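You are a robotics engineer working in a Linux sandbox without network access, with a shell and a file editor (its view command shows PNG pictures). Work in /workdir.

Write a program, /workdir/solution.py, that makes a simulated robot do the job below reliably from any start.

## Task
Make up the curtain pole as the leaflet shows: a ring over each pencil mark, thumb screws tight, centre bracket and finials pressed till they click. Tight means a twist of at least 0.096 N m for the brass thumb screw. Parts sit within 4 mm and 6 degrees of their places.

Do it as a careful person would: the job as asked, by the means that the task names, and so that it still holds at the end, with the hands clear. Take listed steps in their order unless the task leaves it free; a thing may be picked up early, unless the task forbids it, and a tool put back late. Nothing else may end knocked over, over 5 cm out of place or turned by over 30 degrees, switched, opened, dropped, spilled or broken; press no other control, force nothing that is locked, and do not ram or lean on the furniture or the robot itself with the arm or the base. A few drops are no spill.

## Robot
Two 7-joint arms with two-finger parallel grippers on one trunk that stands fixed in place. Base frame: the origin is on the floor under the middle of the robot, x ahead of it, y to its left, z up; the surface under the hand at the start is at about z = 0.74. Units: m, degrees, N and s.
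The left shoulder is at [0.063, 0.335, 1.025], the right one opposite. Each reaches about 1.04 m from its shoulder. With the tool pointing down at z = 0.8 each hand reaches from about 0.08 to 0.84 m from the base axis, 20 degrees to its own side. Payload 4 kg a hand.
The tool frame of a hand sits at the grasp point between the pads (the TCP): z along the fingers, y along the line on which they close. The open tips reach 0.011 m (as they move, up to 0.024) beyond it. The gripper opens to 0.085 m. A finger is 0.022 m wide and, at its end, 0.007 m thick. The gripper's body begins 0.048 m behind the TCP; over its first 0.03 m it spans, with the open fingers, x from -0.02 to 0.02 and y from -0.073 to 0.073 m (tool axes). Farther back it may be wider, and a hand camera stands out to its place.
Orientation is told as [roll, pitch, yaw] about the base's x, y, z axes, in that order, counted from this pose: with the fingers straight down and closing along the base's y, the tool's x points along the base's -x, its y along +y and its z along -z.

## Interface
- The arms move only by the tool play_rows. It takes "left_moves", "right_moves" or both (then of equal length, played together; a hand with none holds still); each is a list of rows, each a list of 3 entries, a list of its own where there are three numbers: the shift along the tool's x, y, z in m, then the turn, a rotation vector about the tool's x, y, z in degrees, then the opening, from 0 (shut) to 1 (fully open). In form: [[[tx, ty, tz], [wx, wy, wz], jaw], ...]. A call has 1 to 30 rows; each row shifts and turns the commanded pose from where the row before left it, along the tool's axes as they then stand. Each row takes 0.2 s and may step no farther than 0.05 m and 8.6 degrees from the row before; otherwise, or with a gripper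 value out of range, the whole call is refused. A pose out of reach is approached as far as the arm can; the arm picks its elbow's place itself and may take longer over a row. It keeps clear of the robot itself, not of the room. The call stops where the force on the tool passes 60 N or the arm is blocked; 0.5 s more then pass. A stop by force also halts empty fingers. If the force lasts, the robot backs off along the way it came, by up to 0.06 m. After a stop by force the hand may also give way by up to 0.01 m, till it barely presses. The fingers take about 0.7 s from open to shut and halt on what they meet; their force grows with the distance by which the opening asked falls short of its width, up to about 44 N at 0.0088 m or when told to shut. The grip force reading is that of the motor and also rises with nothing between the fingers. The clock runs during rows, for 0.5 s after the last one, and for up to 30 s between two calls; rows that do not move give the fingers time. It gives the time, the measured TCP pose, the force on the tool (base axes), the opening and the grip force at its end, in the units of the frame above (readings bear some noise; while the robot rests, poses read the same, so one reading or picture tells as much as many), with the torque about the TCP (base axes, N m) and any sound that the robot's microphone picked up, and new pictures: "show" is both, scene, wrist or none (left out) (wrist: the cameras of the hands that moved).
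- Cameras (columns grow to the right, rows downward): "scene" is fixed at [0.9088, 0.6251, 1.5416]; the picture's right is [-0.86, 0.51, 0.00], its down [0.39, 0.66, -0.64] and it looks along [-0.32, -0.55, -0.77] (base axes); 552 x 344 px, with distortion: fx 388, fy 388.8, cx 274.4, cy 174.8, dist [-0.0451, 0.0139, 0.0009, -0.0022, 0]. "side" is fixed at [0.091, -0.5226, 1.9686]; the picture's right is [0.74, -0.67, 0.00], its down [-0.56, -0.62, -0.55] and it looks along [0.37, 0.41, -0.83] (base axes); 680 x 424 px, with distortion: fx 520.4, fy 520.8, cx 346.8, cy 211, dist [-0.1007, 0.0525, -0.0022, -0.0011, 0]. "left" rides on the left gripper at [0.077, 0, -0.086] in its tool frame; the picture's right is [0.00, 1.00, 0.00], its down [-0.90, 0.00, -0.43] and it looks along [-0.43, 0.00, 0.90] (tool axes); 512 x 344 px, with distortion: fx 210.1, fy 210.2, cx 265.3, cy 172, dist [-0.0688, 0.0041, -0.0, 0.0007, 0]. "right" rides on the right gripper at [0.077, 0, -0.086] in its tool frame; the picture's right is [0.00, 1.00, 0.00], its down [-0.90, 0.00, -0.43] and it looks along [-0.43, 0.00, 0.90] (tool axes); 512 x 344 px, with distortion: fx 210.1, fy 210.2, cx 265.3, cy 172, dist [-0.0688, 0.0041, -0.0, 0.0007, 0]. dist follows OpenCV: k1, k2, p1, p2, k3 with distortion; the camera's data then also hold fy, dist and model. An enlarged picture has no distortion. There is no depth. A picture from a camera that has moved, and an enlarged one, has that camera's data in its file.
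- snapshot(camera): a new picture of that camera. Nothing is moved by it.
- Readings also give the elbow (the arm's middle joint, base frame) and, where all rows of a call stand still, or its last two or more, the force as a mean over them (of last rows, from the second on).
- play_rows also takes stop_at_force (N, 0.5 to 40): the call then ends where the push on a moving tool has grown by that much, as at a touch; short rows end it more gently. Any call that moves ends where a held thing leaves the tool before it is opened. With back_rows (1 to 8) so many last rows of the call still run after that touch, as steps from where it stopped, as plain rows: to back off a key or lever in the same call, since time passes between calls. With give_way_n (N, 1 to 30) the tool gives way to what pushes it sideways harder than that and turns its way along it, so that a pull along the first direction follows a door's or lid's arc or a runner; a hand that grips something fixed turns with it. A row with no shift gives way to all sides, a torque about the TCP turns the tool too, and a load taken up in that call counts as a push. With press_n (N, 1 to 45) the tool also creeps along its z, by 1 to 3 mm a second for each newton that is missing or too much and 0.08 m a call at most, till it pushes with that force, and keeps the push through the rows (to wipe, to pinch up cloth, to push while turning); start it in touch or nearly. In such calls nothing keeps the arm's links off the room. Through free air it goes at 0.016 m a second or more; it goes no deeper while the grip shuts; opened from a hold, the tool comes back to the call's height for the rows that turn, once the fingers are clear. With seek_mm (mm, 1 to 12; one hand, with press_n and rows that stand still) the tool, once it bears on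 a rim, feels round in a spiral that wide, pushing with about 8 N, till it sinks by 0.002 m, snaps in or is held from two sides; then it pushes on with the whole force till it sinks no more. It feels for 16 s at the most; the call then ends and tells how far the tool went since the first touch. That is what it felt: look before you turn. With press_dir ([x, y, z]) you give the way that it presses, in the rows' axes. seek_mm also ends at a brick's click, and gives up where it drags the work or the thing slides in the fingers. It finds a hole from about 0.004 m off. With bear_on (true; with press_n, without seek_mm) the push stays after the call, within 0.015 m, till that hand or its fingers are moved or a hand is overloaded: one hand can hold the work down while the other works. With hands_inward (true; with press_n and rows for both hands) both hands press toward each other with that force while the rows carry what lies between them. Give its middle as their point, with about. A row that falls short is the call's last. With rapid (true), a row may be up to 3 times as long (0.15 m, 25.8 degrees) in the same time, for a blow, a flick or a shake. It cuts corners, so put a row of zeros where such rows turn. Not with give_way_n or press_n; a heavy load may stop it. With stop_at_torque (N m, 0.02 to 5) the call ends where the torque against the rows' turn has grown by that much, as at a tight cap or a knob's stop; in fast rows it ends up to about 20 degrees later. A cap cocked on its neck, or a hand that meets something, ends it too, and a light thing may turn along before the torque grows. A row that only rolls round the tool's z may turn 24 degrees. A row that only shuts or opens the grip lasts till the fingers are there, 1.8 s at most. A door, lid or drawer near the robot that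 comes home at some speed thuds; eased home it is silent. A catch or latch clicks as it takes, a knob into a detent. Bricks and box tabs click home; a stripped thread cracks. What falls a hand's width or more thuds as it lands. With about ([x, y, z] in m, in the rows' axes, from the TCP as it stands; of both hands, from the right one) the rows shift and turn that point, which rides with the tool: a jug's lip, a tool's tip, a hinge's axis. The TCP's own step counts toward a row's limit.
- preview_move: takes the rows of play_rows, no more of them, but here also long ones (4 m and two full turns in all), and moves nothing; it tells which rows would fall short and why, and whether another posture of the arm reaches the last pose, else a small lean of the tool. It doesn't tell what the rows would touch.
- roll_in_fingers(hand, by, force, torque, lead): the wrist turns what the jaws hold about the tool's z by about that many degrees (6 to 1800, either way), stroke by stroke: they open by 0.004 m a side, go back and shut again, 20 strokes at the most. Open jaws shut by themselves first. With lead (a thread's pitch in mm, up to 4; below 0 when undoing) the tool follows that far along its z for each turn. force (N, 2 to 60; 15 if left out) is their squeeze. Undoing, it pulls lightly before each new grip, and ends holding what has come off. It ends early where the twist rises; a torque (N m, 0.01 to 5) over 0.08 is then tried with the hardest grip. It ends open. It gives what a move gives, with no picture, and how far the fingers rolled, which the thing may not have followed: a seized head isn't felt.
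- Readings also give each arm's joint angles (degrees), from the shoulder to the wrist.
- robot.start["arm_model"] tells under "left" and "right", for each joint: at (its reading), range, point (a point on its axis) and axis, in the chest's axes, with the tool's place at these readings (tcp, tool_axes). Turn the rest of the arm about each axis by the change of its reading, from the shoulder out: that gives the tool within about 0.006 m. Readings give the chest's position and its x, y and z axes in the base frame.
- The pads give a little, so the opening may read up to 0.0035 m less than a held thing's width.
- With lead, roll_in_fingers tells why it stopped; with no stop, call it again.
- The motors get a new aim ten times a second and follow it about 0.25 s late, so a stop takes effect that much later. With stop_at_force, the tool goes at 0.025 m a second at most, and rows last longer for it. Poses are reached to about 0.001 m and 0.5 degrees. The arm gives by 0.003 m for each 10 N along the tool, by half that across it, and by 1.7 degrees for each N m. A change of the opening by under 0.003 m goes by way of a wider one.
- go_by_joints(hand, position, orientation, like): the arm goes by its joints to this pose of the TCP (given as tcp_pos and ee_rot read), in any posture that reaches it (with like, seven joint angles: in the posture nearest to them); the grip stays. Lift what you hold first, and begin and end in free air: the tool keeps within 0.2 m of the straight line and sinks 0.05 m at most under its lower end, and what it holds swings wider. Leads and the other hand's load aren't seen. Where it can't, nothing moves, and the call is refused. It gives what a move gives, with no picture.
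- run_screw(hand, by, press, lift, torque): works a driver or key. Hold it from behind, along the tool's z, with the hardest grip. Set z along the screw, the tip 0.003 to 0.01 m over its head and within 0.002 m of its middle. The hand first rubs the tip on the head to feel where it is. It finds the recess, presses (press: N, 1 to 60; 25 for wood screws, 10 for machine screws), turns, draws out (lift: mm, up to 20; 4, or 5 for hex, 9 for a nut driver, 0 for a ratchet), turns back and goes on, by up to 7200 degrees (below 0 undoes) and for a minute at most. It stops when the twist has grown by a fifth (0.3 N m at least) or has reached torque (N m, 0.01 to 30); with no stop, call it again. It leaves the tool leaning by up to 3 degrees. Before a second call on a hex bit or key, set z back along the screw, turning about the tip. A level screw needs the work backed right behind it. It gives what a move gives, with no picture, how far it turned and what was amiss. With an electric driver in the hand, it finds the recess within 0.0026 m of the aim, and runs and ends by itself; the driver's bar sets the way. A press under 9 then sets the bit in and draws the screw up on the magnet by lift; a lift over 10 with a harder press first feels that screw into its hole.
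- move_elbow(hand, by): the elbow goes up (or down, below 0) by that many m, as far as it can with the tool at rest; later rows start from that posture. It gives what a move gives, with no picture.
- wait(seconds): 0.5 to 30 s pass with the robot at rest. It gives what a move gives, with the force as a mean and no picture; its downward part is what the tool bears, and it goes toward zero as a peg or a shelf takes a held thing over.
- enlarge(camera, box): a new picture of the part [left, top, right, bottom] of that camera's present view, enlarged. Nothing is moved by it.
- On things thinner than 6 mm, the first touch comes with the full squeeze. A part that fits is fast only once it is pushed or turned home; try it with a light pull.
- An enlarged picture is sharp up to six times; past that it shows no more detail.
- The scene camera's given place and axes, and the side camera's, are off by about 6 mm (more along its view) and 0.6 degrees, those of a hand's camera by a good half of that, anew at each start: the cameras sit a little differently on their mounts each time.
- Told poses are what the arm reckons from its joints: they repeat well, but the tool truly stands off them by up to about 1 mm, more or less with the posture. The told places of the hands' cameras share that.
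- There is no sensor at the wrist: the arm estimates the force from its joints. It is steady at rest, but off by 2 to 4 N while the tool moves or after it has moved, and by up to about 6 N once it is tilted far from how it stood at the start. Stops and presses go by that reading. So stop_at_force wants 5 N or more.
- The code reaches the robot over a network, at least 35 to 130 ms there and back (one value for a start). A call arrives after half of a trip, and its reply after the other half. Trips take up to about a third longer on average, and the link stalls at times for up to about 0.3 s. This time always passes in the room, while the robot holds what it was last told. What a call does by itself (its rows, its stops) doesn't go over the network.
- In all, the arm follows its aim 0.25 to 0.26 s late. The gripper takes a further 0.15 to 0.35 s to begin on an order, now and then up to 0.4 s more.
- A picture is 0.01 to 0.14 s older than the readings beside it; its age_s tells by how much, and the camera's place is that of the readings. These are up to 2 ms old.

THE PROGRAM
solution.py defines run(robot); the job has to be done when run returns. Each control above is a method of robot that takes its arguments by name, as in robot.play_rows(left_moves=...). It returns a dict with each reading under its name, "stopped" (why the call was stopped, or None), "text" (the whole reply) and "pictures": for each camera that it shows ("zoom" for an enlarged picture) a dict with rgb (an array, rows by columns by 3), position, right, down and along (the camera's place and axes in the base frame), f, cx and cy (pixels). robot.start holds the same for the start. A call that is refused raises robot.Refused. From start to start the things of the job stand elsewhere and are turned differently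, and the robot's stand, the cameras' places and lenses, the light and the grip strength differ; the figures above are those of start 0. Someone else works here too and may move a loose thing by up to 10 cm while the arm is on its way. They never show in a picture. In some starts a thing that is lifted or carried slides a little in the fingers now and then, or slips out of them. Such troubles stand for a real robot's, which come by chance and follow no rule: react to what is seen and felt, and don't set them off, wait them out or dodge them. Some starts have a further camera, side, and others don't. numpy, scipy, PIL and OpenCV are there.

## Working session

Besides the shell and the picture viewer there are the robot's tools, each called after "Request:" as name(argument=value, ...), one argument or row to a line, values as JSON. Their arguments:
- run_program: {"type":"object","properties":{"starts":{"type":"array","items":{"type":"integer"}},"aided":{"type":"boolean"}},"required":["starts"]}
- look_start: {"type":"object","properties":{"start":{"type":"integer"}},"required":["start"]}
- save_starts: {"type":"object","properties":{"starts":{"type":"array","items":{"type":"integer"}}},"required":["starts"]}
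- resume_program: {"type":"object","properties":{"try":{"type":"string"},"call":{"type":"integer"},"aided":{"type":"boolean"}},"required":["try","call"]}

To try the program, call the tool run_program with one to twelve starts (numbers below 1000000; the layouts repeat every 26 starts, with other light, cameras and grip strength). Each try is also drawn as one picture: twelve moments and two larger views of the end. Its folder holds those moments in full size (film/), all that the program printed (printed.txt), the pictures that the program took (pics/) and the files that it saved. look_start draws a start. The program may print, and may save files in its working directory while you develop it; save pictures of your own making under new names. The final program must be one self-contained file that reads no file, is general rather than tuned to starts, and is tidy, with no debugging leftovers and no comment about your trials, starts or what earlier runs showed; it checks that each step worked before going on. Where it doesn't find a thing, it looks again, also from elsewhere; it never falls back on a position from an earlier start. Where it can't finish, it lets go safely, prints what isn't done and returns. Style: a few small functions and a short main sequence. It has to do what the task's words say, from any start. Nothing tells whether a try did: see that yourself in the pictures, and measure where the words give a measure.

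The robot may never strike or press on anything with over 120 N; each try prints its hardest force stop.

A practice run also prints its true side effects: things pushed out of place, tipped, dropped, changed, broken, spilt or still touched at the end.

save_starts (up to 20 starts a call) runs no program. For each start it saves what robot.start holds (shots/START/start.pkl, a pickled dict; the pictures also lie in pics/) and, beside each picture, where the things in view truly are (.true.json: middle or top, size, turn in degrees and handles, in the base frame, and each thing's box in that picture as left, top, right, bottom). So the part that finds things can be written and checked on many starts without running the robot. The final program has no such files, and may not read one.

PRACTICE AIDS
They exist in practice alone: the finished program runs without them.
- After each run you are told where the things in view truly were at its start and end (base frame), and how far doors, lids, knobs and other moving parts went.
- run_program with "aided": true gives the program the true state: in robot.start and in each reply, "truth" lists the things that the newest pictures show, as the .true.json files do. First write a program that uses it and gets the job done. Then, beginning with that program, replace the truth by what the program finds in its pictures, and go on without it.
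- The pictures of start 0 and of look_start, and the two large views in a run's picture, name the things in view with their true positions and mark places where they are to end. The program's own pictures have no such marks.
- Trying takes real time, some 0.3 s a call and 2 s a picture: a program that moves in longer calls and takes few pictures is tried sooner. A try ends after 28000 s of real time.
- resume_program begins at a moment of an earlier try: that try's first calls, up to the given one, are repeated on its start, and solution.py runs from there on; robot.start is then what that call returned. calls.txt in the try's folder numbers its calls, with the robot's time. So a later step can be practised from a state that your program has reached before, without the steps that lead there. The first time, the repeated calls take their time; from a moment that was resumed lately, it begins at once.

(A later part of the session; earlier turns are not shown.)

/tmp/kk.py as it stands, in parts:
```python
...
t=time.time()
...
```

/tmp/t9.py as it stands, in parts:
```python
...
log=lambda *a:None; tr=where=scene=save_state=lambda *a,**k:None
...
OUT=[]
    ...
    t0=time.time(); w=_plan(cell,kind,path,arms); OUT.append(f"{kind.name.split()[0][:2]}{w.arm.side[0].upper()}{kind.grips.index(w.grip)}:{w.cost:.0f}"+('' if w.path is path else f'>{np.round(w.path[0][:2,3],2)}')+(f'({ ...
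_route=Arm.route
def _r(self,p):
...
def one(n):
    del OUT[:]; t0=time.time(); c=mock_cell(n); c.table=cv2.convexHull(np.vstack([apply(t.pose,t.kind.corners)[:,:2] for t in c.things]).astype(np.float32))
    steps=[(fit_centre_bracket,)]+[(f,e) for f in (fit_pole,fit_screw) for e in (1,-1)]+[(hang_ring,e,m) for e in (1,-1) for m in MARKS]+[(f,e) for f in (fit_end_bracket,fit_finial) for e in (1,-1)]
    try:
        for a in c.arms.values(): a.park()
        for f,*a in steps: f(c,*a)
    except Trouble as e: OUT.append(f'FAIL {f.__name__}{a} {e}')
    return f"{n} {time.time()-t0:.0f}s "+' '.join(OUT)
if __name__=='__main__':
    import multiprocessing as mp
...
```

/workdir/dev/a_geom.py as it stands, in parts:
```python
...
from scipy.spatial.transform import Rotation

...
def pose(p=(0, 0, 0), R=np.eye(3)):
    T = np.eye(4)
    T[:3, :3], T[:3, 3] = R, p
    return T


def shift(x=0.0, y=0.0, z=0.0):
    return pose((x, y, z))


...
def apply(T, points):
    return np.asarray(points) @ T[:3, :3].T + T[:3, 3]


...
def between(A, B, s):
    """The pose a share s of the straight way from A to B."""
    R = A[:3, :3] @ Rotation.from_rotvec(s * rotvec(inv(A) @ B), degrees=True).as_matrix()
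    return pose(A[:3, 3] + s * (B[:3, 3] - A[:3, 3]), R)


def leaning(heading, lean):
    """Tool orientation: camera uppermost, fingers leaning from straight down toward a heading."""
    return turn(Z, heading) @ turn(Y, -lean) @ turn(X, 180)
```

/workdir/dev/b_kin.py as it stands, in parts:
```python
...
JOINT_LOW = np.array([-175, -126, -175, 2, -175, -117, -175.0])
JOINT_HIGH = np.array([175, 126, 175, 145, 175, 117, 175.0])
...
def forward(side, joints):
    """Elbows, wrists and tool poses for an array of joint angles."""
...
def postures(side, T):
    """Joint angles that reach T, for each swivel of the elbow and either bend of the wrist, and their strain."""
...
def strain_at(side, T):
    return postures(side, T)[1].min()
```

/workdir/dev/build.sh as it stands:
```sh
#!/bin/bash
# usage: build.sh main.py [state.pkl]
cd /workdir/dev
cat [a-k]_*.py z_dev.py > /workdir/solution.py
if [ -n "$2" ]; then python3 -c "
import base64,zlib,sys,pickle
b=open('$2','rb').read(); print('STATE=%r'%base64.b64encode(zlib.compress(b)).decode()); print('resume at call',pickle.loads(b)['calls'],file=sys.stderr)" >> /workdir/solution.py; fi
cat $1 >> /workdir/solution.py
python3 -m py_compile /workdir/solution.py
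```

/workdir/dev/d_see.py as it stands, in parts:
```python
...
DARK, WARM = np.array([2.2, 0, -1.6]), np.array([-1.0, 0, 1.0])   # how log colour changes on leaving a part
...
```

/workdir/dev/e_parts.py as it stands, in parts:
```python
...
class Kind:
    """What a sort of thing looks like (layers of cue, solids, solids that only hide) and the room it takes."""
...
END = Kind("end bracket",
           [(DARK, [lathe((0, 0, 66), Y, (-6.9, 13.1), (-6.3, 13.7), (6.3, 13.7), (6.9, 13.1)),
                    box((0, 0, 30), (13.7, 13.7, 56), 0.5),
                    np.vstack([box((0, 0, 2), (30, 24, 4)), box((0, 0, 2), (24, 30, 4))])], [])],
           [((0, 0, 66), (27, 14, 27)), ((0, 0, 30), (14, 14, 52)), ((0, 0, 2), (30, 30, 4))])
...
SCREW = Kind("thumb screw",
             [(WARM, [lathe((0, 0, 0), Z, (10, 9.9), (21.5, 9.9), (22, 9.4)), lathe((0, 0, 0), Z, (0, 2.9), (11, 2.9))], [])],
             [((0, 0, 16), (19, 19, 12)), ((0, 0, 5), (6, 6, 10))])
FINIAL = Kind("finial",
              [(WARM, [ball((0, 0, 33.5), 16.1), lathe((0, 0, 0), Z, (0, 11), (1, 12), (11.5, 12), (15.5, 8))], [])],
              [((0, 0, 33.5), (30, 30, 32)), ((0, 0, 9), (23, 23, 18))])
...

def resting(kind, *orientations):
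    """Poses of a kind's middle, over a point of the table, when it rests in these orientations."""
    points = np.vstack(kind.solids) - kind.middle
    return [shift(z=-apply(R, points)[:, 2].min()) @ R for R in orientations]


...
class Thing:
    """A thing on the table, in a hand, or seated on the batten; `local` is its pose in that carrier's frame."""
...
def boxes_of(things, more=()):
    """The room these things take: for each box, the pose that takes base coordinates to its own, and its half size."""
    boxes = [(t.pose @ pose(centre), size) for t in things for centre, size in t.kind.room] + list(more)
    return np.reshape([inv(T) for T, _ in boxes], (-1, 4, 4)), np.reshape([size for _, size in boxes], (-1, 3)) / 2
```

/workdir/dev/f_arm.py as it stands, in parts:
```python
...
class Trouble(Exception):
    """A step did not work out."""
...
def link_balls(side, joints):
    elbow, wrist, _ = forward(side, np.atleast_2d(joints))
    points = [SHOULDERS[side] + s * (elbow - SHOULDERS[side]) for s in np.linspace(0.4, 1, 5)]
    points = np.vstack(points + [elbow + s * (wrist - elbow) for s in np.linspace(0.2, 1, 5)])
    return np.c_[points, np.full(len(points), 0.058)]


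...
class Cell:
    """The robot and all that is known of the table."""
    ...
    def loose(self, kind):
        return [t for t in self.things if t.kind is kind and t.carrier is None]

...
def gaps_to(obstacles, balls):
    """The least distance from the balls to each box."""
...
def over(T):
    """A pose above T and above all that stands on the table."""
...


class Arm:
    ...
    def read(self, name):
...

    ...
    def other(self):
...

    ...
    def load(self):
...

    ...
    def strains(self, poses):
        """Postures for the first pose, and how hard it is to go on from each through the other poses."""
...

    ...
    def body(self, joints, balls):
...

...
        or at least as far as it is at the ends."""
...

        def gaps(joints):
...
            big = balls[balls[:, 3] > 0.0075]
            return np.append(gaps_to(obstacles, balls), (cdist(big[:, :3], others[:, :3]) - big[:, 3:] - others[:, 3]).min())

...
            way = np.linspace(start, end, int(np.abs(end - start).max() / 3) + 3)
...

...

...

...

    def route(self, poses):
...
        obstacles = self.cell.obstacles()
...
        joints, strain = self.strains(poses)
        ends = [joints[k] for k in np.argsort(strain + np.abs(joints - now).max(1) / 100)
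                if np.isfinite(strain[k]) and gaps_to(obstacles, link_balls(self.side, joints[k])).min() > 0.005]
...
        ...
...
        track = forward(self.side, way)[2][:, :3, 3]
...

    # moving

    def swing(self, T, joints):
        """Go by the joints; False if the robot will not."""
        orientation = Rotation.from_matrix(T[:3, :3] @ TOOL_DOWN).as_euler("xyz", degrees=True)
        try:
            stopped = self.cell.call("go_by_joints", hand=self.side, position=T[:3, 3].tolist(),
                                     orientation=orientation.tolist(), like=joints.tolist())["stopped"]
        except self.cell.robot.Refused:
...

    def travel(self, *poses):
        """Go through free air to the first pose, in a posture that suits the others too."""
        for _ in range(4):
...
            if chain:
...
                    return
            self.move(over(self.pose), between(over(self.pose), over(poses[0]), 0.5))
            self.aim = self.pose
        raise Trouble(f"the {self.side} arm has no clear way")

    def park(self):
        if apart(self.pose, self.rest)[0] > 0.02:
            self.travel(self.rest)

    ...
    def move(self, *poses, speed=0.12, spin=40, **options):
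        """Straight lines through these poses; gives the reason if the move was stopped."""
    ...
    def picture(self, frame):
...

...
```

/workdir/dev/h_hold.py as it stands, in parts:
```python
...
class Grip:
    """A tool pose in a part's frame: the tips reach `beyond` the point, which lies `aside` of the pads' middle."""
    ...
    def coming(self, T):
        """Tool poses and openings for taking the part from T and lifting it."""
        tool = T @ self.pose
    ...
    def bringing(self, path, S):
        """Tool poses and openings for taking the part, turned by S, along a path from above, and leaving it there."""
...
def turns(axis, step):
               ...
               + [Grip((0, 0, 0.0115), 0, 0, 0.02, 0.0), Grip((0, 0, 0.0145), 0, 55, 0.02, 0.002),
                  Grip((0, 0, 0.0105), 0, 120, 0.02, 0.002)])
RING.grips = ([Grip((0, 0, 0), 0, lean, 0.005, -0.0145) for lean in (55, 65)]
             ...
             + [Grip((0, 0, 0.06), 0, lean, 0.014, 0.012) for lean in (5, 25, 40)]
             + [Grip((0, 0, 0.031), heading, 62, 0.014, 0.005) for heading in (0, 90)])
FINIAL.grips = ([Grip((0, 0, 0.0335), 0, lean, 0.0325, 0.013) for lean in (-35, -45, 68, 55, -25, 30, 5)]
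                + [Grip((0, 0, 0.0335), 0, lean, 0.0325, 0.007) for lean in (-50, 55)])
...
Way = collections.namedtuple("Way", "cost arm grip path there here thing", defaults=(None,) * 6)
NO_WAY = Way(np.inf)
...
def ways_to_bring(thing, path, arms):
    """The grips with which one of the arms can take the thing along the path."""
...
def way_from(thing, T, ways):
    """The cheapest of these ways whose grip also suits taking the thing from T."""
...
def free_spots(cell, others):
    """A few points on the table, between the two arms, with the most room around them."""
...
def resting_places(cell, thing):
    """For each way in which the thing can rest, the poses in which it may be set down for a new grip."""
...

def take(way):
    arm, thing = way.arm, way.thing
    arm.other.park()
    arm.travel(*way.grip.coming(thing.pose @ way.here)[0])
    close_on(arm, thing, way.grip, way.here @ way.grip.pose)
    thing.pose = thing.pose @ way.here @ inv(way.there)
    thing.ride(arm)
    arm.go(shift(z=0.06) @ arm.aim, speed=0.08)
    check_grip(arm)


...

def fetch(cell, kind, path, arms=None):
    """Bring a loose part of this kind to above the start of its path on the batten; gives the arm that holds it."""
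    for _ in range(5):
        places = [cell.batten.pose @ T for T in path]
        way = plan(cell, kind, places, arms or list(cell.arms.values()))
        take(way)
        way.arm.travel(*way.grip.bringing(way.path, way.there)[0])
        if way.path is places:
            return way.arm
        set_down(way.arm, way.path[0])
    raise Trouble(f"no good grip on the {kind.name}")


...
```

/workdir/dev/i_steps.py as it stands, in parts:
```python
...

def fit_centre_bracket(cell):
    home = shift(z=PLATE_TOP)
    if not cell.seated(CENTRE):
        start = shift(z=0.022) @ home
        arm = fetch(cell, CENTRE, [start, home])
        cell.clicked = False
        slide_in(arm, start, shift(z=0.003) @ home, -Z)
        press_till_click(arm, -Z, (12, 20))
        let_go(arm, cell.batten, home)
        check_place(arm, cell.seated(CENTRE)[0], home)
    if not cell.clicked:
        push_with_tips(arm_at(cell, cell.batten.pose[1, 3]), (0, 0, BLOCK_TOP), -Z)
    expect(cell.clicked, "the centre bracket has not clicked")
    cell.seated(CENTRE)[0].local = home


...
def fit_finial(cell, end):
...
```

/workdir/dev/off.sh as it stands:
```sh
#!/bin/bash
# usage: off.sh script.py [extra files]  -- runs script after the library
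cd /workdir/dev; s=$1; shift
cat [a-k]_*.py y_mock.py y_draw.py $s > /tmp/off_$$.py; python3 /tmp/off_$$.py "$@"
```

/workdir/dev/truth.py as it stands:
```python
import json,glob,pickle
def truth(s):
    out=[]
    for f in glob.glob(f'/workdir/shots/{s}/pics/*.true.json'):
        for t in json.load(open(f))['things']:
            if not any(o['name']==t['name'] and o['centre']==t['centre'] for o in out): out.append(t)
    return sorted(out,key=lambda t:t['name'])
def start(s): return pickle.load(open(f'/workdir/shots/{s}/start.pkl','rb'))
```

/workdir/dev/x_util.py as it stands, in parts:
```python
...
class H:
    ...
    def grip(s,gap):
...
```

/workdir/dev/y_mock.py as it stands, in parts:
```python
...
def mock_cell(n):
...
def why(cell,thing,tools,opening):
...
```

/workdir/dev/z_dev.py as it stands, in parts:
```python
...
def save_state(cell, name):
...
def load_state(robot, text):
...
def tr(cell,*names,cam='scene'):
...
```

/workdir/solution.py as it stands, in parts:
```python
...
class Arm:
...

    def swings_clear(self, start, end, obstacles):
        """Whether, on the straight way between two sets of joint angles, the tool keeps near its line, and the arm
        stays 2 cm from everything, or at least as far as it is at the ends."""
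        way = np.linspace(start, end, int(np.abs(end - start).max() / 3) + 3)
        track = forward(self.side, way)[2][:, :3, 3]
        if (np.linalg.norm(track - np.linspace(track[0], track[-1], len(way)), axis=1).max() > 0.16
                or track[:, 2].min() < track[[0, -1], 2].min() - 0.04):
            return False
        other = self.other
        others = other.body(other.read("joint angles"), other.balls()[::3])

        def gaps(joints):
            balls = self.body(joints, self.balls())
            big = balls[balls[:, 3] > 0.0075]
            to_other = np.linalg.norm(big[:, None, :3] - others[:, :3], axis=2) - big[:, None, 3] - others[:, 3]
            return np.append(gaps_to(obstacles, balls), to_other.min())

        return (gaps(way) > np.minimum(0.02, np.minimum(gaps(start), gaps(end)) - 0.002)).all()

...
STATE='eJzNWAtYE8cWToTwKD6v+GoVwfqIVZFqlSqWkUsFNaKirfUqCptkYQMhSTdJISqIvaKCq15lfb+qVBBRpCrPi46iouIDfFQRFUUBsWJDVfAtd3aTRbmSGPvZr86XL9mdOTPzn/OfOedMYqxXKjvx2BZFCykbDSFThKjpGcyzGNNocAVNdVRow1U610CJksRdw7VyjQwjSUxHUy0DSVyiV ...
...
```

```bash
cd /workdir/dev; cp f_arm.py /tmp/f_arm.bak; python3 - <<'EOF'
s=open('f_arm.py').read()
a=s.index('    def swings_clear(self'); b=s.index('    # moving')
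new='''    def swing_test(self, obstacles):
        """A test of the straight way between two sets of joint angles: the arm must stay 2 cm from everything,
        or at least as far as it is at the ends."""
        own, others = self.balls(), self.other.body(self.other.read("joint angles"), self.other.balls()[::3])

        def gaps(joints):
            balls = self.body(joints, own)
            big = balls[balls[:, 3] > 0.0075]
            return np.append(gaps_to(obstacles, balls), (distance.cdist(big[:, :3], others[:, :3]) - big[:, 3:] - others[:, 3]).min())

        def clear(start, end):
            least = np.minimum(0.02, np.minimum(gaps(start), gaps(end)) - 0.002)
            way = np.linspace(start, end, int(np.abs(end - start).max() / 3) + 3)
            return all((gaps(joints) > least).all() for joints in (way[len(way) // 2], way[1::5], way))

        return clear

    def posture_near(self, T, joints):
        choices, strain = postures(self.side, T)
        return choices[np.argmin(strain + np.abs(choices - joints).max(1) / 10)] if np.isfinite(strain.min()) else joints

    def detours(self, start, end):
        """Joint angles halfway between two sets, with the hand lifted, and more and more scattered."""
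        scatter = np.random.default_rng(len(self.cell.things) + int(self.cell.reply["time_s"])).normal(size=(150, 7))
        vias = (start + end) / 2 + np.linspace(0, 1, 150)[:, None] * (scatter * (20, 15, 20, 20, 25, 25, 25) - (0, 25, 0, 0, 0, 0, 0))
        tips = forward(self.side, vias)[2][:, :3, 3]
        allowed = ((vias > JOINT_LOW + 12) & (vias < JOINT_HIGH - 12)).all(1) & (vias[:, 1] > 5)
        return vias[allowed & (tips[:, 0] > 0.4) & (tips[:, 2] > 0.95) & (tips[:, 2] < 1.25)]

    def route(self, poses):
        """Joint angles along a clear way to the first of these poses."""
        obstacles = self.cell.obstacles()
        clear, now = self.swing_test(obstacles), self.read("joint angles")
        joints, strain = self.strains(poses)
        ends = [joints[k] for k in np.argsort(strain + np.abs(joints - now).max(1) / 100)
                if np.isfinite(strain[k]) and gaps_to(obstacles, link_balls(self.side, joints[k])).min() > 0.005]
        up = self.posture_near(over(self.pose), now)
        up = up if clear(now, up) else now
        for end in ends[:4]:
            down = self.posture_near(over(poses[0]), end)
            down = down if clear(down, end) else end
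            detours = ([up, via, down] for via in self.detours(up, down))
            for stops in itertools.chain(([], [down], [up], [up, down]), detours):
                chain = [now] + stops + [end]
                if all(clear(a, b) for a, b in zip(chain, chain[1:])):
                    return chain
        return None

    def legs(self, start, end):
        """The straight way between two sets of joint angles, in legs on which the tool keeps near its line."""
        way = np.linspace(start, end, 21)
        track = forward(self.side, way)[2][:, :3, 3]
        if (np.linalg.norm(track - np.linspace(track[0], track[-1], 21), axis=1).max() < 0.12
                and track[:, 2].min() > track[[0, -1], 2].min() - 0.03 and np.abs(end - start).max() < 150):
            return [end] * int(np.abs(end - start).max() > 0)
        return self.legs(start, way[10]) + self.legs(way[10], end)

'''
s=s[:a]+new+s[b:]
a=s.index('    def travel(self'); b=s.index('    def park(self')
s=s[:a]+'''    def travel(self, *poses):
        """Go through free air to the first pose, in a posture that suits the others too."""
        for _ in range(4):
            chain = self.route(poses)
            if chain:
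                legs = [joints for a, b in zip(chain, chain[1:]) for joints in self.legs(a, b)]
                if all(self.swing(forward(self.side, q)[2], q) for q in legs[:-1]) and self.swing(poses[0], chain[-1]):
                    return
            self.move(over(self.pose), between(over(self.pose), over(poses[0]), 0.5))
            self.aim = self.pose
        raise Trouble(f"the {self.side} arm has no clear way")

'''+s[b:]
open('f_arm.py','w').write(s)
s=open('a_geom.py').read().replace("from scipy.spatial.transform","from scipy.spatial import distance\nfrom scipy.spatial.transform"); open('a_geom.py','w').write(s)
EOF
sed -i 's/from scipy.spatial import distance/from scipy.spatial.distance import cdist/' a_geom.py; sed -i 's/distance.cdist/cdist/' f_arm.py
OMP_NUM_THREADS=1 timeout 560 ./off.sh /tmp/t9.py 1 2 3 4 5 6 11 12 14 15 17 24 2>&1 | sed 's/ceL.*ri[LR][0-9]:[0-9]* //; s/ceR.*ri[LR][0-9]:[0-9]* //' | cut -c1-250
```

```text
1 7s enL7:7 enR2:10 fiL0:0 fiR2:2
2 8s enL1:3 enR0:6 fiL1:0 fiR3:1
3 7s enL0:5 enR5:28>[0.76 0.06] enR0:5 fiL1:1 fiR1:1
4 7s enL0:5 enR2:10 fiL0:0 fiR1:0
5 26s noroute enL1:3 enR2:10 fiL0:0 fiR2:1
6 10s enR3:25>[ 0.6  -0.34] enL1:3 enR2:9 fiL2:1 noroute fiR0:1
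11 8s enL0:6 enR0:6 fiL0:0 fiR2:1
12 9s enR3:24>[ 0.64 -0.32] enL1:3 enR3:25>[0.62 0.06] enR1:4 fiL0:0 fiR2:2
14 7s enL0:6 enR5:27>[0.68 0.16] enR0:5 fiL1:0 fiR0:1
15 7s enR5:27>[0.74 0.1 ] enL0:4 enR0:7 fiL2:1 fiR0:0
17 8s enL1:4 enR0:5 fiL1:0 fiR2:1
24 7s enL0:5 enR4:26>[0.68 0.1 ] enR0:4 fiL2:1 fiR2:1
```

```bash
cd /workdir/dev; OMP_NUM_THREADS=1 timeout 500 ./off.sh /tmp/t10.py 5 6 2>&1 | sed 's/np.float64//g' | cut -c1-420; python3 - <<'EOF'
import sys; sys.path.insert(0,'/workdir/dev')
from truth import truth
for n in (0,10,8):
    print(n,[(t['name'][-7:],[round(v,2) for v in t['centre'][:2]],round(t['yaw']),round(t['tilt'])) for t in truth(n) if 'ring' not in t['name']], [[round(v,2) for v in t['centre'][:2]] for t in truth(n) if 'ring' in t['name']][:2])
EOF
```

```text
 side right load ring now [ 68.  75. -10.  33.  69.  64. -94.] pos [0.5492 0.3518 0.8633] z [ 0.8172  0.0571 -0.5736] goal [ 0.8039 -0.292   0.8835] z [ 0.7982  0.1843 -0.5736]
  ends [[-35, 63, -59, 96, 133, 28, -89], [-38, 68, -68, 96, 129, 34, -78]] strain over_here 0.1825683963988275 over goal 0.2630787995974492
  direct dev 0.17 sink 0.06 [('ring', (-0.008), (0.02)), ('ring', (0.008), (0.02)), ('ring', (-0.007), (0.02)), ('ring', (-0.005), (0.02)), ('ring', (-0.007), (0.02)), ('ring', (0.014), (0.02)), ('ring', (-0.009), (0.02)), ('ring', (0.004), (0.02)), ('ring', (-0.007), (0.02)), ('ring', (0.009), (0.02)), ('ring', (-0.007), (0.02)), ('ring', (-0.001), (0.02)), ('ring', (-0.01), (0.02)), ('ring', (0.006), (0.02)), ('rin
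  over goal [-36.  47. -58.  96. 107.  20. -74.] dev 0.16 sink 0.01 [('ring', (0.017), (0.02)), ('ring', (0.014), (0.02)), ('half pole', (0.011), (0.02)), ('half pole', (0.015), (0.02)), ('half pole', (0.014), (0.02)), ('rear', (-0.001), (0.02))] | dev 0.00 sink 0.00 []
5 25s ceR0:0 haL1:1 haR1:1 thL0:0 thL3:21>[0.62 0.08](14s) thR0:0 riL4:3 riL4:2 riL4:3 riR4:3 riR3:3 riR0:6 noroute enL1:3 enR2:10 fiL0:0 fiR2:1
 side left load finial now [ 56.  84. -30.  32. 117.  23. -94.] pos [ 0.5715 -0.5098  0.8374] z [ 0.6204 -0.689  -0.3746] goal [0.722  0.1444 0.8797] z [ 0.     -0.3746 -0.9272]
  ends [[-5, 62, -34, 45, 8, 73, -104], [-7, 64, -44, 45, 18, 74, -108]] strain over_here 0.011650062364132243 over goal 0.006944444444444444
  direct dev 0.20 sink 0.03 [('finial', (0.003), (0.02)), ('ring', (-0.006), (0.02)), ('ring', (-0.007), (0.02)), ('ring', (0.003), (0.02)), ('ring', (-0.007), (0.02)), ('ring', (-0.005), (0.02)), ('ring', (0.007), (0.02)), ('ring', (0.0), (0.02)), ('ring', (-0.002), (0.02)), ('ring', (0.012), (0.02)), ('ring', (-0.001), (0.02)), ('ring', (-0.002), (0.02)), ('ring', (0.001), (0.02)), ('ring', (-0.002), (0.02)), ('rin
  over goal [  -1.   53.  -23.   39.   -3.   85. -103.] dev 0.23 sink 0.00 [('end bracket', (0.011), (0.02)), ('half pole', (0.016), (0.02)), ('half pole', (0.017), (0.02)), ('half pole', (0.009), (0.02)), ('other', (0.018), (0.02))] | dev 0.00 sink 0.00 []
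6 10s ceR0:0 haL1:1 haR1:1 thR0:0 thL0:0 riL4:2 riL4:2 riL4:2 riR4:2 riR4:2 riR4:2 enR3:25>[ 0.6  -0.34] enL1:3 enR2:9 fiL2:1 noroute fiR0:1
0 [(' finial', [0.7, -0.26], -95, 0), (' finial', [0.76, -0.28], 104, 0), ('b screw', [0.58, 0.22], 67, 0), ('b screw', [0.72, 0.28], 172, 0), ('bracket', [0.66, -0.43], -133, 0), ('bracket', [0.85, 0.06], -6, 0), ('bracket', [0.64, -0.22], 24, 0), ('lf pole', [0.59, -0.02], -162, 90), ('lf pole', [0.64, -0.01], -162, 90), (' batten', [0.78, 0.09], -91, 0)] [[0.58, 0.44], [0.58, 0.41]]
10 [(' finial', [0.7, -0.25], 66, 0), (' finial', [0.65, -0.5], 34, 0), ('b screw', [0.64, 0.35], 82, 0), ('b screw', [0.62, 0.05], 78, 0), ('bracket', [0.68, -0.41], 164, 0), ('bracket', [0.77, -0.56], -28, 0), ('bracket', [0.67, -0.33], 120, 0), ('lf pole', [0.66, -0.09], -156, 90), ('lf pole', [0.71, -0.08], -156, 90), (' batten', [0.86, -0.11], 98, 0)] [[0.61, 0.27], [0.61, 0.24]]
8 [(' finial', [0.71, -0.04], 138, 0), (' finial', [0.68, -0.31], 94, 0), ('b screw', [0.76, 0.32], 81, 0), ('b screw', [0.73, 0.34], -153, 180), ('bracket', [0.64, -0.2], -77, 0), ('bracket', [0.7, -0.25], 17, 0), ('bracket', [0.58, -0.17], 50, 0), ('lf pole', [0.58, 0.0], -180, 90), ('lf pole', [0.63, -0.0], -180, 90), (' batten', [0.81, 0.01], -90, 0)] [[0.57, 0.34], [0.58, 0.31]]
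```

View /workdir/start0/pics/000_side.png

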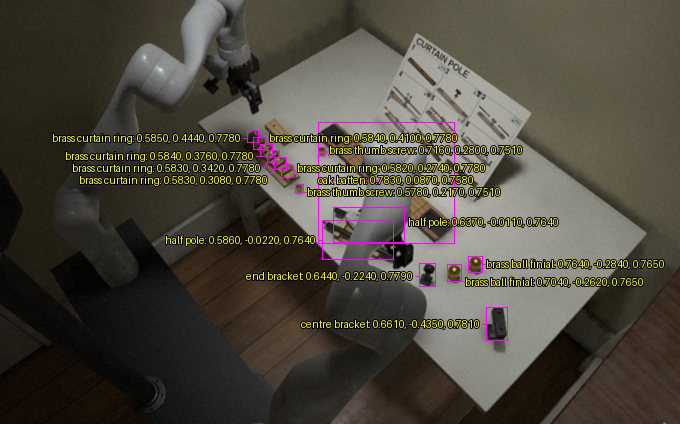

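```bash
cd /workdir/dev; cat > /tmp/t11.py <<'EOF'
exec(open('/tmp/t9.py').read().split("if __name__")[0])
import os
_p=plan
def plan(cell,kind,path,arms):
    try: return _p(cell,kind,path,arms)
    except Trouble:
        th=cell.loose(kind)[0]; print('FAILED',kind.name,th.pose[:3,3],th.pose[:3,2],th.pose[:3,1],'path end',path[-1][:3,3])
        ways=ways_to_bring(th,path,arms); print(' ways',[(w.arm.side,kind.grips.index(w.grip),round(w.cost,1)) for w in ways])
        al=[Way(0,a,g) for a in cell.arms.values() for g in kind.grips]
        print(' takes',[(w.arm.side[0],kind.grips.index(w.grip),round(c,1)) for w in al for c in [way_from(th,th.pose,[w]).cost] if np.isfinite(c)])
        others=boxes_of([t for t in cell.things if t is not th]); print(' spots',np.round(free_spots(cell,others),2).tolist())
        for poses in resting_places(cell,th):
            c=[way_from(th,T,ways).cost for T in poses]; print(' rest',len(poses),'onward ok',np.isfinite(c).sum(),[(np.round(poses[k][:2,3],2).tolist(),round(c[k])) for k in np.argsort(c)[:4] if np.isfinite(c[k])])
        for g in kind.grips:
            print('  why',kind.grips.index(g),[why(cell,th,g.coming(th.pose@S)[0],g.wide)[0] for S in kind.turns[::max(1,len(kind.turns)//4)]])
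        raise
def way_by_relay(t,w,p,r,_f=way_by_relay): return _f(t,w,p,1)
for n in sys.argv[1:]: print(one(int(n))[-200:])
EOF
OMP_NUM_THREADS=1 timeout 560 ./off.sh /tmp/t11.py 10 0 8 2>&1 | sed 's/np.float64//g' | cut -c1-330
```

```text
FAILED end bracket [ 0.773 -0.563  0.74 ] [0. 0. 1.] [-0.8829  0.4695  0.    ] path end [ 0.8841 -0.3006  0.764 ]
 ways [('right', 1, (4.3)), ('right', 0, (4.7)), ('right', 6, (6.0)), ('right', 2, (8.0))]
 takes []
 spots [[0.72, 0.06], [0.6, 0.02], [0.62, -0.22], [0.72, 0.18], [0.64, -0.32]]
 rest 18 onward ok 14 [([0.72, 0.06], 4), ([0.72, 0.18], 4), ([0.72, 0.06], 5), ([0.64, -0.32], 5)]
 rest 28 onward ok 12 [([0.64, -0.28], 7), ([0.62, -0.18], 7), ([0.6, 0.06], 7), ([0.64, -0.36], 7)]
 rest 26 onward ok 0 []
  why 0 [('right', (-151.8)), ('table', (16.9))]
  why 1 [('right', (-170.9)), ('half pole', (-5.3))]
  why 2 [('right', (-130.5)), ('table', (16.6))]
  why 3 [('table', (47.7)), ('table', (47.7))]
  why 4 [('right', (3.1)), ('table', (45.0))]
  why 5 [('right', (-70.2)), ('table', (44.2))]
  why 6 [('right', (-155.7)), ('table', (19.2))]
  why 7 [('right', (-15.4)), ('finial', (-1.4))]
10 9s ceR0:0 haL1:1 haR1:1 thR0:0 thR0:1 riL3:4 riL3:3 riL3:3 riR3:3 riR3:3 riR3:3 enR0:24>[0.72 0.06] enL2:9 FAIL fit_end_bracket[-1] no end bracket that can be brought to its place
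FAILED end bracket [0.855 0.058 0.74 ] [0. 0. 1.] [-0.9945  0.1045  0.    ] path end [ 0.7796 -0.1075  0.764 ]
 ways [('right', 1, (3.1)), ('right', 0, (3.9)), ('right', 6, (5.3)), ('right', 7, (6.6)), ('right', 2, (7.7))]
 takes []
 spots [[0.64, 0.14], [0.64, -0.16], [0.6, -0.26], [0.64, -0.36], [0.68, 0.24]]
 rest 24 onward ok 24 [([0.68, 0.24], 3), ([0.64, 0.14], 3), ([0.64, 0.14], 4), ([0.64, -0.16], 4)]
 rest 39 onward ok 20 [([0.64, -0.12], 6), ([0.64, -0.32], 6), ([0.62, -0.13], 6), ([0.64, -0.2], 6)]
 rest 39 onward ok 18 [([0.64, -0.32], 9), ([0.64, 0.18], 9), ([0.64, -0.12], 9), ([0.64, -0.4], 9)]
  why 0 [('half pole', (-11.4)), ('ring', (-8.4))]
  why 1 [('half pole', (-11.3)), ('ring', (-6.3))]
  why 2 [('half pole', (-8.7)), ('ring', (-8.3))]
  why 3 [('thumb screw', (6.2)), ('thumb screw', (6.0))]
  why 4 [('ring', (5.4)), ('thumb screw', (4.8))]
  why 5 [('ring', (-5.7)), ('thumb screw', (2.4))]
  why 6 [('half pole', (-10.1)), ('ring', (-8.2))]
  why 7 [('rear', (-195.6)), ('centre bracket', (-23.1))]
0 9s ceR0:0 haL1:1 haR1:1 thR0:0 thR0:0 riL4:3 riL4:3 riL4:3 riL3:5 riL3:5 riL3:5 enL1:9 FAIL fit_end_bracket[-1] no end bracket that can be brought to its place
FAILED thumb screw [0.735 0.338 0.762] [ 0. -0. -1.] [ 0. -1.  0.] path end [ 0.809 -0.005  0.844]
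 ways [('right', 0, (0.3)), ('left', 0, (0.3)), ('right', 1, (0.8)), ('left', 2, (0.9)), ('left', 1, (0.9)), ('right', 2, (0.9)), ('right', 4, (4.4)), ('left', 4, (6.6))]
 takes []
 spots [[0.68, -0.14], [0.7, 0.12], [0.7, 0.22], [0.68, 0.32], [0.62, -0.24]]
 rest 4 onward ok 4 [([0.7, 0.12], 0), ([0.7, 0.22], 0), ([0.68, 0.32], 0), ([0.68, -0.14], 0)]
 rest 50 onward ok 12 [([0.69, -0.15], 7), ([0.71, 0.12], 7), ([0.71, 0.13], 7), ([0.71, 0.13], 7)]
 rest 4 onward ok 0 []
  why 0 [('table', (-143.8)), ('left', (-151.5)), ('table', (-145.4)), ('table', (-145.4))]
  why 1 [('table', (-141.6)), ('left', (-196.6)), ('table', (-145.3)), ('table', (-145.3))]
  why 2 [('table', (-145.1)), ('table', (-145.1)), ('table', (-145.1)), ('table', (-145.1))]
  why 3 [('table', (-144.8)), ('table', (-144.8)), ('table', (-144.8)), ('table', (-144.8))]
  why 4 [('table', (-134.5)), ('left', (-201.3)), ('table', (-144.9)), ('table', (-144.9))]
  why 5 [('ring rack', (-31.8)), ('left', (-219.4)), ('rear', (-78.0)), ('table', (-24.2))]
8 32s ceL0:0 haL1:1 haR1:1 thL0:1 FAIL fit_screw[-1] no thumb screw that can be brought to its place
```

```bash
cd /workdir/dev; python3 - <<'EOF'
s=open('h_hold.py').read()
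s=s.replace("""                  Grip((0, 0, 0.0105), 0, 120, 0.02, 0.002)])""","""                  Grip((0, 0, 0.0105), 0, -120, 0.02, 0.003, 0.004), Grip((0, 0, 0.0125), 0, 150, 0.02, 0.002, -0.004)])""")
s=s.replace("""             + [Grip((0, 0, 0.031), heading, 62, 0.014, 0.005) for heading in (0, 90)])""","""             + [Grip((0, 0, 0.031), heading, 62, 0.014, 0.005) for heading in (0, 90)]
             + [Grip((0, 0, 0.066), 90, lean, 0.0274, 0.009) for lean in (20, 40)])""")
s=s.replace("""def fetch(cell""","""def relay(way):
    take(way)
    way.arm.travel(*way.grip.bringing(way.path, way.there)[0])


def fetch(cell""")
s=s.replace("""        take(way)
        way.arm.travel(*way.grip.bringing(way.path, way.there)[0])
        if way.path""","""        relay(way)
        if way.path""").replace("def relay(way)","def carry(way)").replace("        relay(way)\n","        carry(way)\n")
open('h_hold.py','w').write(s)
s=open('i_steps.py').read()
s=s.replace("""def fit_centre_bracket(cell):""","""def make_room(cell):
    \"\"\"Parts that the growing work would hem in are first moved to where the hands can get at them.\"\"\"
    work = Thing(WORK, np.eye(4))
    work.carrier = cell.batten
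    for thing in cell.loose(SCREW) + cell.loose(END) + cell.loose(FINIAL):
        ways = [Way(0.4 * rank, arm, grip) for arm in cell.arms.values() for rank, grip in enumerate(thing.kind.grips)]
        cell.things.append(work)
        later, places = way_from(thing, thing.pose, ways).cost, resting_places(cell, thing)
        cell.things.remove(work)
        if later > way_from(thing, thing.pose, ways).cost + 12:
            way = way_by_relay(thing, ways, places, 1)
            if way is not NO_WAY:
                carry(way)
                set_down(way.arm, way.path[0])


def fit_centre_bracket(cell):""")
open('i_steps.py','w').write(s)
s=open('e_parts.py').read()
s=s.replace("""

def resting(""","""WORK = Kind("curtain pole", [(DARK, [], [])], [((0, 0, 72), (28, 72, 100)), ((0, 0, 78), (44, 420, 52))])


def resting(""",1)
open('e_parts.py','w').write(s)
s=open('/tmp/t9.py').read()
s=s.replace("steps=[(fit_centre_bracket,)]","steps=[(make_room,),(fit_centre_bracket,)]").replace("_route=Arm.route","""_sd=set_down
def set_down(arm,T): OUT.append(f'[down {arm.load.kind.name[:3]} {arm.side[0]}{arm.load.kind.grips.index(arm.grip)}]'); _sd(arm,T)
_route=Arm.route""")
open('/tmp/t9.py','w').write(s)
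EOF
cp /tmp/t9.py /workdir/dev/y_seq.txt; OMP_NUM_THREADS=1 timeout 570 ./off.sh /tmp/t9.py 2>&1 | sed -E 's/ (ri|ha|ce)[LR][0-9]:[0-9]\b//g' | cut -c1-250
```

```text
0 13s [down end r7] thR0:0 thR0:0 enL1:9 enR1:3 fiL2:1 fiR0:0
1 8s thR0:0 thR0:0 enL9:4 enR2:10 fiL0:0 fiR2:2
2 8s thR0:0 thR0:0 enL1:3 enR0:6 fiL1:0 fiR3:1
3 8s thR0:0 thR0:0 enL0:5 enR5:28>[0.76 0.06] [down end r5] enR0:5 fiL1:1 fiR1:1
4 8s thL0:0 thL2:1 riL4:25>[0.6  0.25] [down rin l4] riL4:25>[0.6  0.25] [down rin l4] enL0:5 enR2:10 fiL0:0 fiR1:0
5 29s thL0:0 thL3:21>[0.62 0.08](15s) [down thu l3] thR0:0 noroute enL1:3 enR2:10 fiL0:0 fiR2:1
6 13s thR0:0 thL0:0 enR3:25>[ 0.6  -0.34] [down end r3] enL1:3 enR8:4 fiL2:1 noroute fiR0:1
7 7s thL0:0 thR0:0 enL0:5 enL3:26>[0.66 0.1 ] [down end l3] enR0:4 fiL1:0 fiR0:0
8 282s thL0:1 FAIL fit_screw[-1] no thumb screw that can be brought to its place
9 11s noroute thR0:0 thL0:0 enL0:5 enR8:5 fiL1:1 fiR0:0
10 9s thR0:0 thR0:1 enR8:26>[0.72 0.06] [down end r8] enL1:2 enR1:6 fiL1:0 fiR2:1
11 9s thR0:0 thR0:0 enL8:4 enR0:6 fiL0:0 fiR2:1
12 9s thR0:0 thR0:0 enL9:4 enR3:25>[0.62 0.06] [down end r3] enR1:4 fiL0:0 fiR2:2
13 9s thR0:0 thR1:2 riL4:24>[0.66 0.15] [down rin l4] enR4:25>[ 0.78 -0.02] [down end r4] enL0:3 enR0:5 fiL1:1 fiR2:1
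14 9s thR0:0 thR0:0 enL0:6 enR5:27>[0.68 0.16] [down end r5] enR0:5 fiL1:0 fiR0:1
15 9s thL0:0 thL0:1 enR5:27>[0.74 0.1 ] [down end r5] enL0:4 enR0:7 fiL2:1 fiR0:0
16 7s thR0:0 thR0:0 enL0:5 enR0:5 fiL0:0 fiR1:1
17 10s thL0:0 thL2:1 enL8:4 enR0:5 fiL1:0 fiR2:1
18 8s thR0:0 thR0:0 enL0:7 enR8:4 fiL2:1 fiR0:0
19 8s thR0:0 thR0:0 riL4:24>[0.6 0.2] [down rin l4] enL1:4 enR6:10 fiL1:0 fiR1:0
20 10s thL0:0 thR0:0 enR3:27>[ 0.68 -0.1 ] [down end r3] enL0:6 enR1:4 fiL2:1 fiR0:0
21 9s thR0:0 thL0:0 noroute enL1:4 enR0:8 fiL2:1 fiR0:1
22 10s thR0:0 thR0:1 enL2:8 enR3:26>[ 0.72 -0.08] [down end r3] enR0:5 fiL0:0 fiR1:1
23 7s thR0:0 thL0:0 riL4:24>[0.61 0.19] [down rin l4] riL4:24>[0.61 0.19] [down rin l4] enL2:9 enR0:7 fiL2:1 fiR1:1
24 8s thR0:0 thL0:0 enL0:5 enR4:26>[0.68 0.1 ] [down end r4] enR0:4 fiL2:1 fiR2:1
25 10s thR0:0 thL0:0 noroute enL8:4 enR0:6 fiL2:1 fiR0:1
```

```bash
cd /workdir/dev; cat > /tmp/t12.py <<'EOF'
c=mock_cell(8); c.table=cv2.convexHull(np.vstack([apply(t.pose,t.kind.corners)[:,:2] for t in c.things]).astype(np.float32))
th=[t for t in c.loose(SCREW) if t.pose[2,2]<0][0]; kind=SCREW; arms=list(c.arms.values())
c.things.remove([t for t in c.loose(SCREW) if t is not th][0])
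for gi in (5,6):
    g=kind.grips[gi]
    print(gi,[(why(c,th,g.coming(th.pose@S)[0],g.wide)[0],round(min(99,strain_at('left',g.coming(th.pose@S)[0][1])),1)) for S in kind.turns[::2]])
places=resting_places(c,th)
for gi,g in enumerate(kind.grips):
    for r,poses in enumerate(places):
        co=[way_from(th,T,[Way(0,a,g) for a in arms]).cost for T in poses[:24]]
        T=poses[0]
        print('grip',gi,'rest',r,np.round(sorted(co)[:3],1),max([why(c,th,g.coming(T@S)[0],g.wide)[0][::-1] for S in kind.turns]))
EOF
OMP_NUM_THREADS=1 timeout 560 ./off.sh /tmp/t12.py | sed 's/np.float64//g' | cut -c1-420
```

```text
5 [(('rear', (-73.0)), 99), (('rear', (-136.4)), 99), (('rear', (-17.4)), 99), (('table', (-2.5)), 99), (('table', (-2.5)), (0.5)), (('ring', (-16.2)), (0.9)), (('ring', (-18.2)), (3.0)), (('left', (-52.3)), (1.5)), (('left', (-175.5)), (0.1)), (('left', (-220.6)), 99), (('left', (-175.5)), 99), (('left', (-52.3)), 99)]
6 [(('ring', (-10.3)), (0.1)), (('table', (1.1)), (0.1)), (('left', (-54.7)), (0.0)), (('left', (-81.1)), (0.0)), (('left', (-54.7)), 99), (('table', (1.1)), 99), (('rear', (-15.7)), 99), (('table', (1.1)), 99), (('table', (1.1)), 99), (('table', (1.1)), (0.0)), (('table', (1.1)), (0.0)), (('ring', (-9.5)), (0.0))]
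grip 0 rest 0 [0. 0. 0.] ((12.2), 'table')
grip 0 rest 1 [inf inf inf] ((-74.2), 'rear')
grip 0 rest 2 [inf inf inf] ((-141.8), 'table')
grip 1 rest 0 [0.  0.  0.2] ((12.1), 'table')
grip 1 rest 1 [inf inf inf] ((-14.5), 'rear')
grip 1 rest 2 [inf inf inf] ((-126.7), 'table')
grip 2 rest 0 [0. 0. 0.] ((12.3), 'table')
grip 2 rest 1 [inf inf inf] ((-102.8), 'rear')
grip 2 rest 2 [inf inf inf] ((-144.5), 'table')
grip 3 rest 0 [0. 0. 0.] ((12.3), 'table')
grip 3 rest 1 [inf inf inf] ((-163.9), 'rear')
grip 3 rest 2 [inf inf inf] ((-144.8), 'table')
grip 4 rest 0 [1.3 1.3 1.4] ((4.9), 'table')
grip 4 rest 1 [2.6 3.  3. ] ((-6.4), 'rear')
grip 4 rest 2 [inf inf inf] ((-122.0), 'table')
grip 5 rest 0 [inf inf inf] ((-121.4), 'table')
grip 5 rest 1 [1.5 1.5 1.5] ((4.3), 'ring')
grip 5 rest 2 [inf inf inf] ((-2.5), 'table')
grip 6 rest 0 [inf inf inf] ((-145.6), 'table')
grip 6 rest 1 [2.1 2.7 4.8] ((-7.8), 'half pole')
grip 6 rest 2 [inf inf inf] ((1.1), 'table')
```

```bash
cd /workdir/dev; python3 - <<'EOF'
s=open('h_hold.py').read()
s=s.replace("""Grip((0, 0, 0.0105), 0, -120, 0.02, 0.003, 0.004), Grip((0, 0, 0.0125), 0, 150, 0.02, 0.002, -0.004)])""","""Grip((0, 0, 0.0085), 0, -120, 0.02, 0.003)])""")
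open('h_hold.py','w').write(s)
EOF
OMP_NUM_THREADS=1 timeout 570 ./off.sh /tmp/t9.py 8 2>&1 | sed -E 's/ (ri|ha|ce)[LR][0-9]:[0-9]\b//g' | cut -c1-250
cat > m_9.py <<'EOF'
@guarded
def run(robot):
    cell=load_state(robot,STATE)
    cell.table=cv2.convexHull(np.float32([[0.56,0.46],[0.86,0.35],[0.88,-0.3],[0.62,-0.48],[0.56,-0.1]])); cell.clicked=False
    for a in cell.arms.values(): a.grip=None
    log([(t.kind.name,np.round(t.pose[:3,3],3).tolist()) for t in cell.things if t.carrier is None])
    fit_finial(cell,-1); save_state(cell,'fin-1'); tr(cell,'finial','pole','ring','bracket')
EOF
python3 - <<'EOF'
import pickle
st=pickle.load(open('/workdir/runs/027_start0/state_end-1.pkl','rb')); print([(n,c) for n,T,c in st['things']], st['cell'], st['arms']['left'].keys())
EOF
```

```text
8 31s thL0:1 thR5:35>[ 0.69 -0.15](19s) [down thu r5] thR4:7 enL0:5 enR0:6 fiL2:1 fiR1:0
[('batten', None), ('half pole', 0), ('end bracket', None), ('half pole', 0), ('end bracket', 0), ('ring', 0), ('ring', 0), ('ring', 0), ('ring', 0), ('ring', 0), ('ring', 0), ('centre bracket', 0), ('thumb screw', 0), ('finial', None), ('thumb screw', None), ('finial', None), ('pole cradle', None), ('ring rack', None)] {'front': 0.45, 'right': -0.54, 'left': np.float64(0.484), 'heard': ''} dict_keys(['side', 'out', 'camera', 'aim', 'opening'])
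```

```bash
cd /workdir; ls -la --time-style=full-iso runs/010_*/log.txt runs/009_*/log.txt runs/027_start0/log.txt | cut -c30-; for d in runs/010_* runs/009_* runs/016_start0 runs/019_start0 runs/027_start0; do tail -1 $d/log.txt; done; ls runs/010_start3; cat dev/m_1.py; nproc; free -g | head -2; df -h /workdir | tail -1
```

```text
4 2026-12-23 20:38:29.184943775 +0000 runs/010_start0/log.txt
2 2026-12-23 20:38:24.728093587 +0000 runs/010_start13/log.txt
9 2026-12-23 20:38:54.418352463 +0000 runs/010_start20/log.txt
7 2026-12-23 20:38:24.563610579 +0000 runs/010_start3/log.txt
9 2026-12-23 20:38:25.031375504 +0000 runs/010_start6/log.txt
4 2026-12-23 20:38:51.454932053 +0000 runs/010_start8/log.txt
1 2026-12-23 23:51:11.266735753 +0000 runs/027_start0/log.txt
END real 20 calls 5 pics 2
END real 15 calls 5 pics 2
END real 18 calls 5 pics 2
END real 16 calls 5 pics 2
END real 15 calls 5 pics 2
END real 17 calls 5 pics 2
END real 141 calls 166 pics 13
END real 221 calls 401 pics 10
END real 378 calls 617 pics 62
calls.txt
film
film.png
fits.pkl
log.txt
p0004.pkl
p0005.pkl
pics
printed.txt
solution.py
@guarded
def run(robot):
    cell=Cell(robot); aided_things(cell)
    for a in cell.arms.values(): a.park()
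    pics=[]
    for a in cell.arms.values():
        pics+=batten_pictures(a); a.park()
    log('cal',calibrate(cell,pics),cell.batten.pose,[a.camera for a in cell.arms.values()])
    save_state(cell,'cal')
    arm,thing,path=fetch(cell,CENTRE,centre_path())
    see_load(arm); see_batten(arm,0)
    arm.go(tool_for(arm,path[0]))
    see_load(arm); see_batten(arm,0)
    arm.settle(tool_for(arm,path[0]))
    save_state(cell,'centre_over')
    P=cell.batten.pose[:3,3]+(0,0,0.05)
    scene(cell,'s0',P)
    arm.move(tool_for(arm,path[-1]),speed=0.02,stop_at_force=8); log(inv(cell.batten.pose)@thing.pose)
    scene(cell,'s1',P)
    for n in (10,20,30):
        arm.press(-Z,n); log(cell.reply['text'],inv(cell.batten.pose)@thing.pose)
    arm.press(-Z,2)
    let_go(arm); see_batten(arm,0); see(arm,thing,(2,2,2,1,1,2),0.004); log(thing.local)
    scene(cell,'s2',P)
    save_state(cell,'centre')
2
               total        used        free      shared  buff/cache   available
Mem:               3           0           3           0           0           3
/dev/vda        252G  2.0G   80G   3% /ls: cannot access 'runs/009_*/log.txt': No such file or directory
tail: cannot open 'runs/009_start0/log.txt' for reading: No such file or directory
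tail: cannot open 'runs/009_start21/log.txt' for reading: No such file or directory
```

```bash
cd /workdir/dev; cat > m_survey.py <<'EOF'
def survey_pictures(arm):
    pictures=[]
    arm.other.park()
    for y in {'left':(0.4,0.26,0.12,-0.02),'right':(-0.1,-0.24,-0.38,-0.52)}[arm.side]:
        arm.travel(shift(0.6,y,1.03) @ leaning(0,25))
        pictures.append(arm.picture((92,4,440,238)))
    return pictures
_sw=Arm.swing
def swing(self,T,q):
    r=_sw(self,T,q); log('    like',np.round(q-self.read('joint angles')).astype(int).tolist()); return r
Arm.swing=swing
@guarded
def run(robot):
    cell=Cell(robot)
    for a in cell.arms.values(): survey_pictures(a)
EOF
./build.sh m_survey.py
```

```text
(no output)
```

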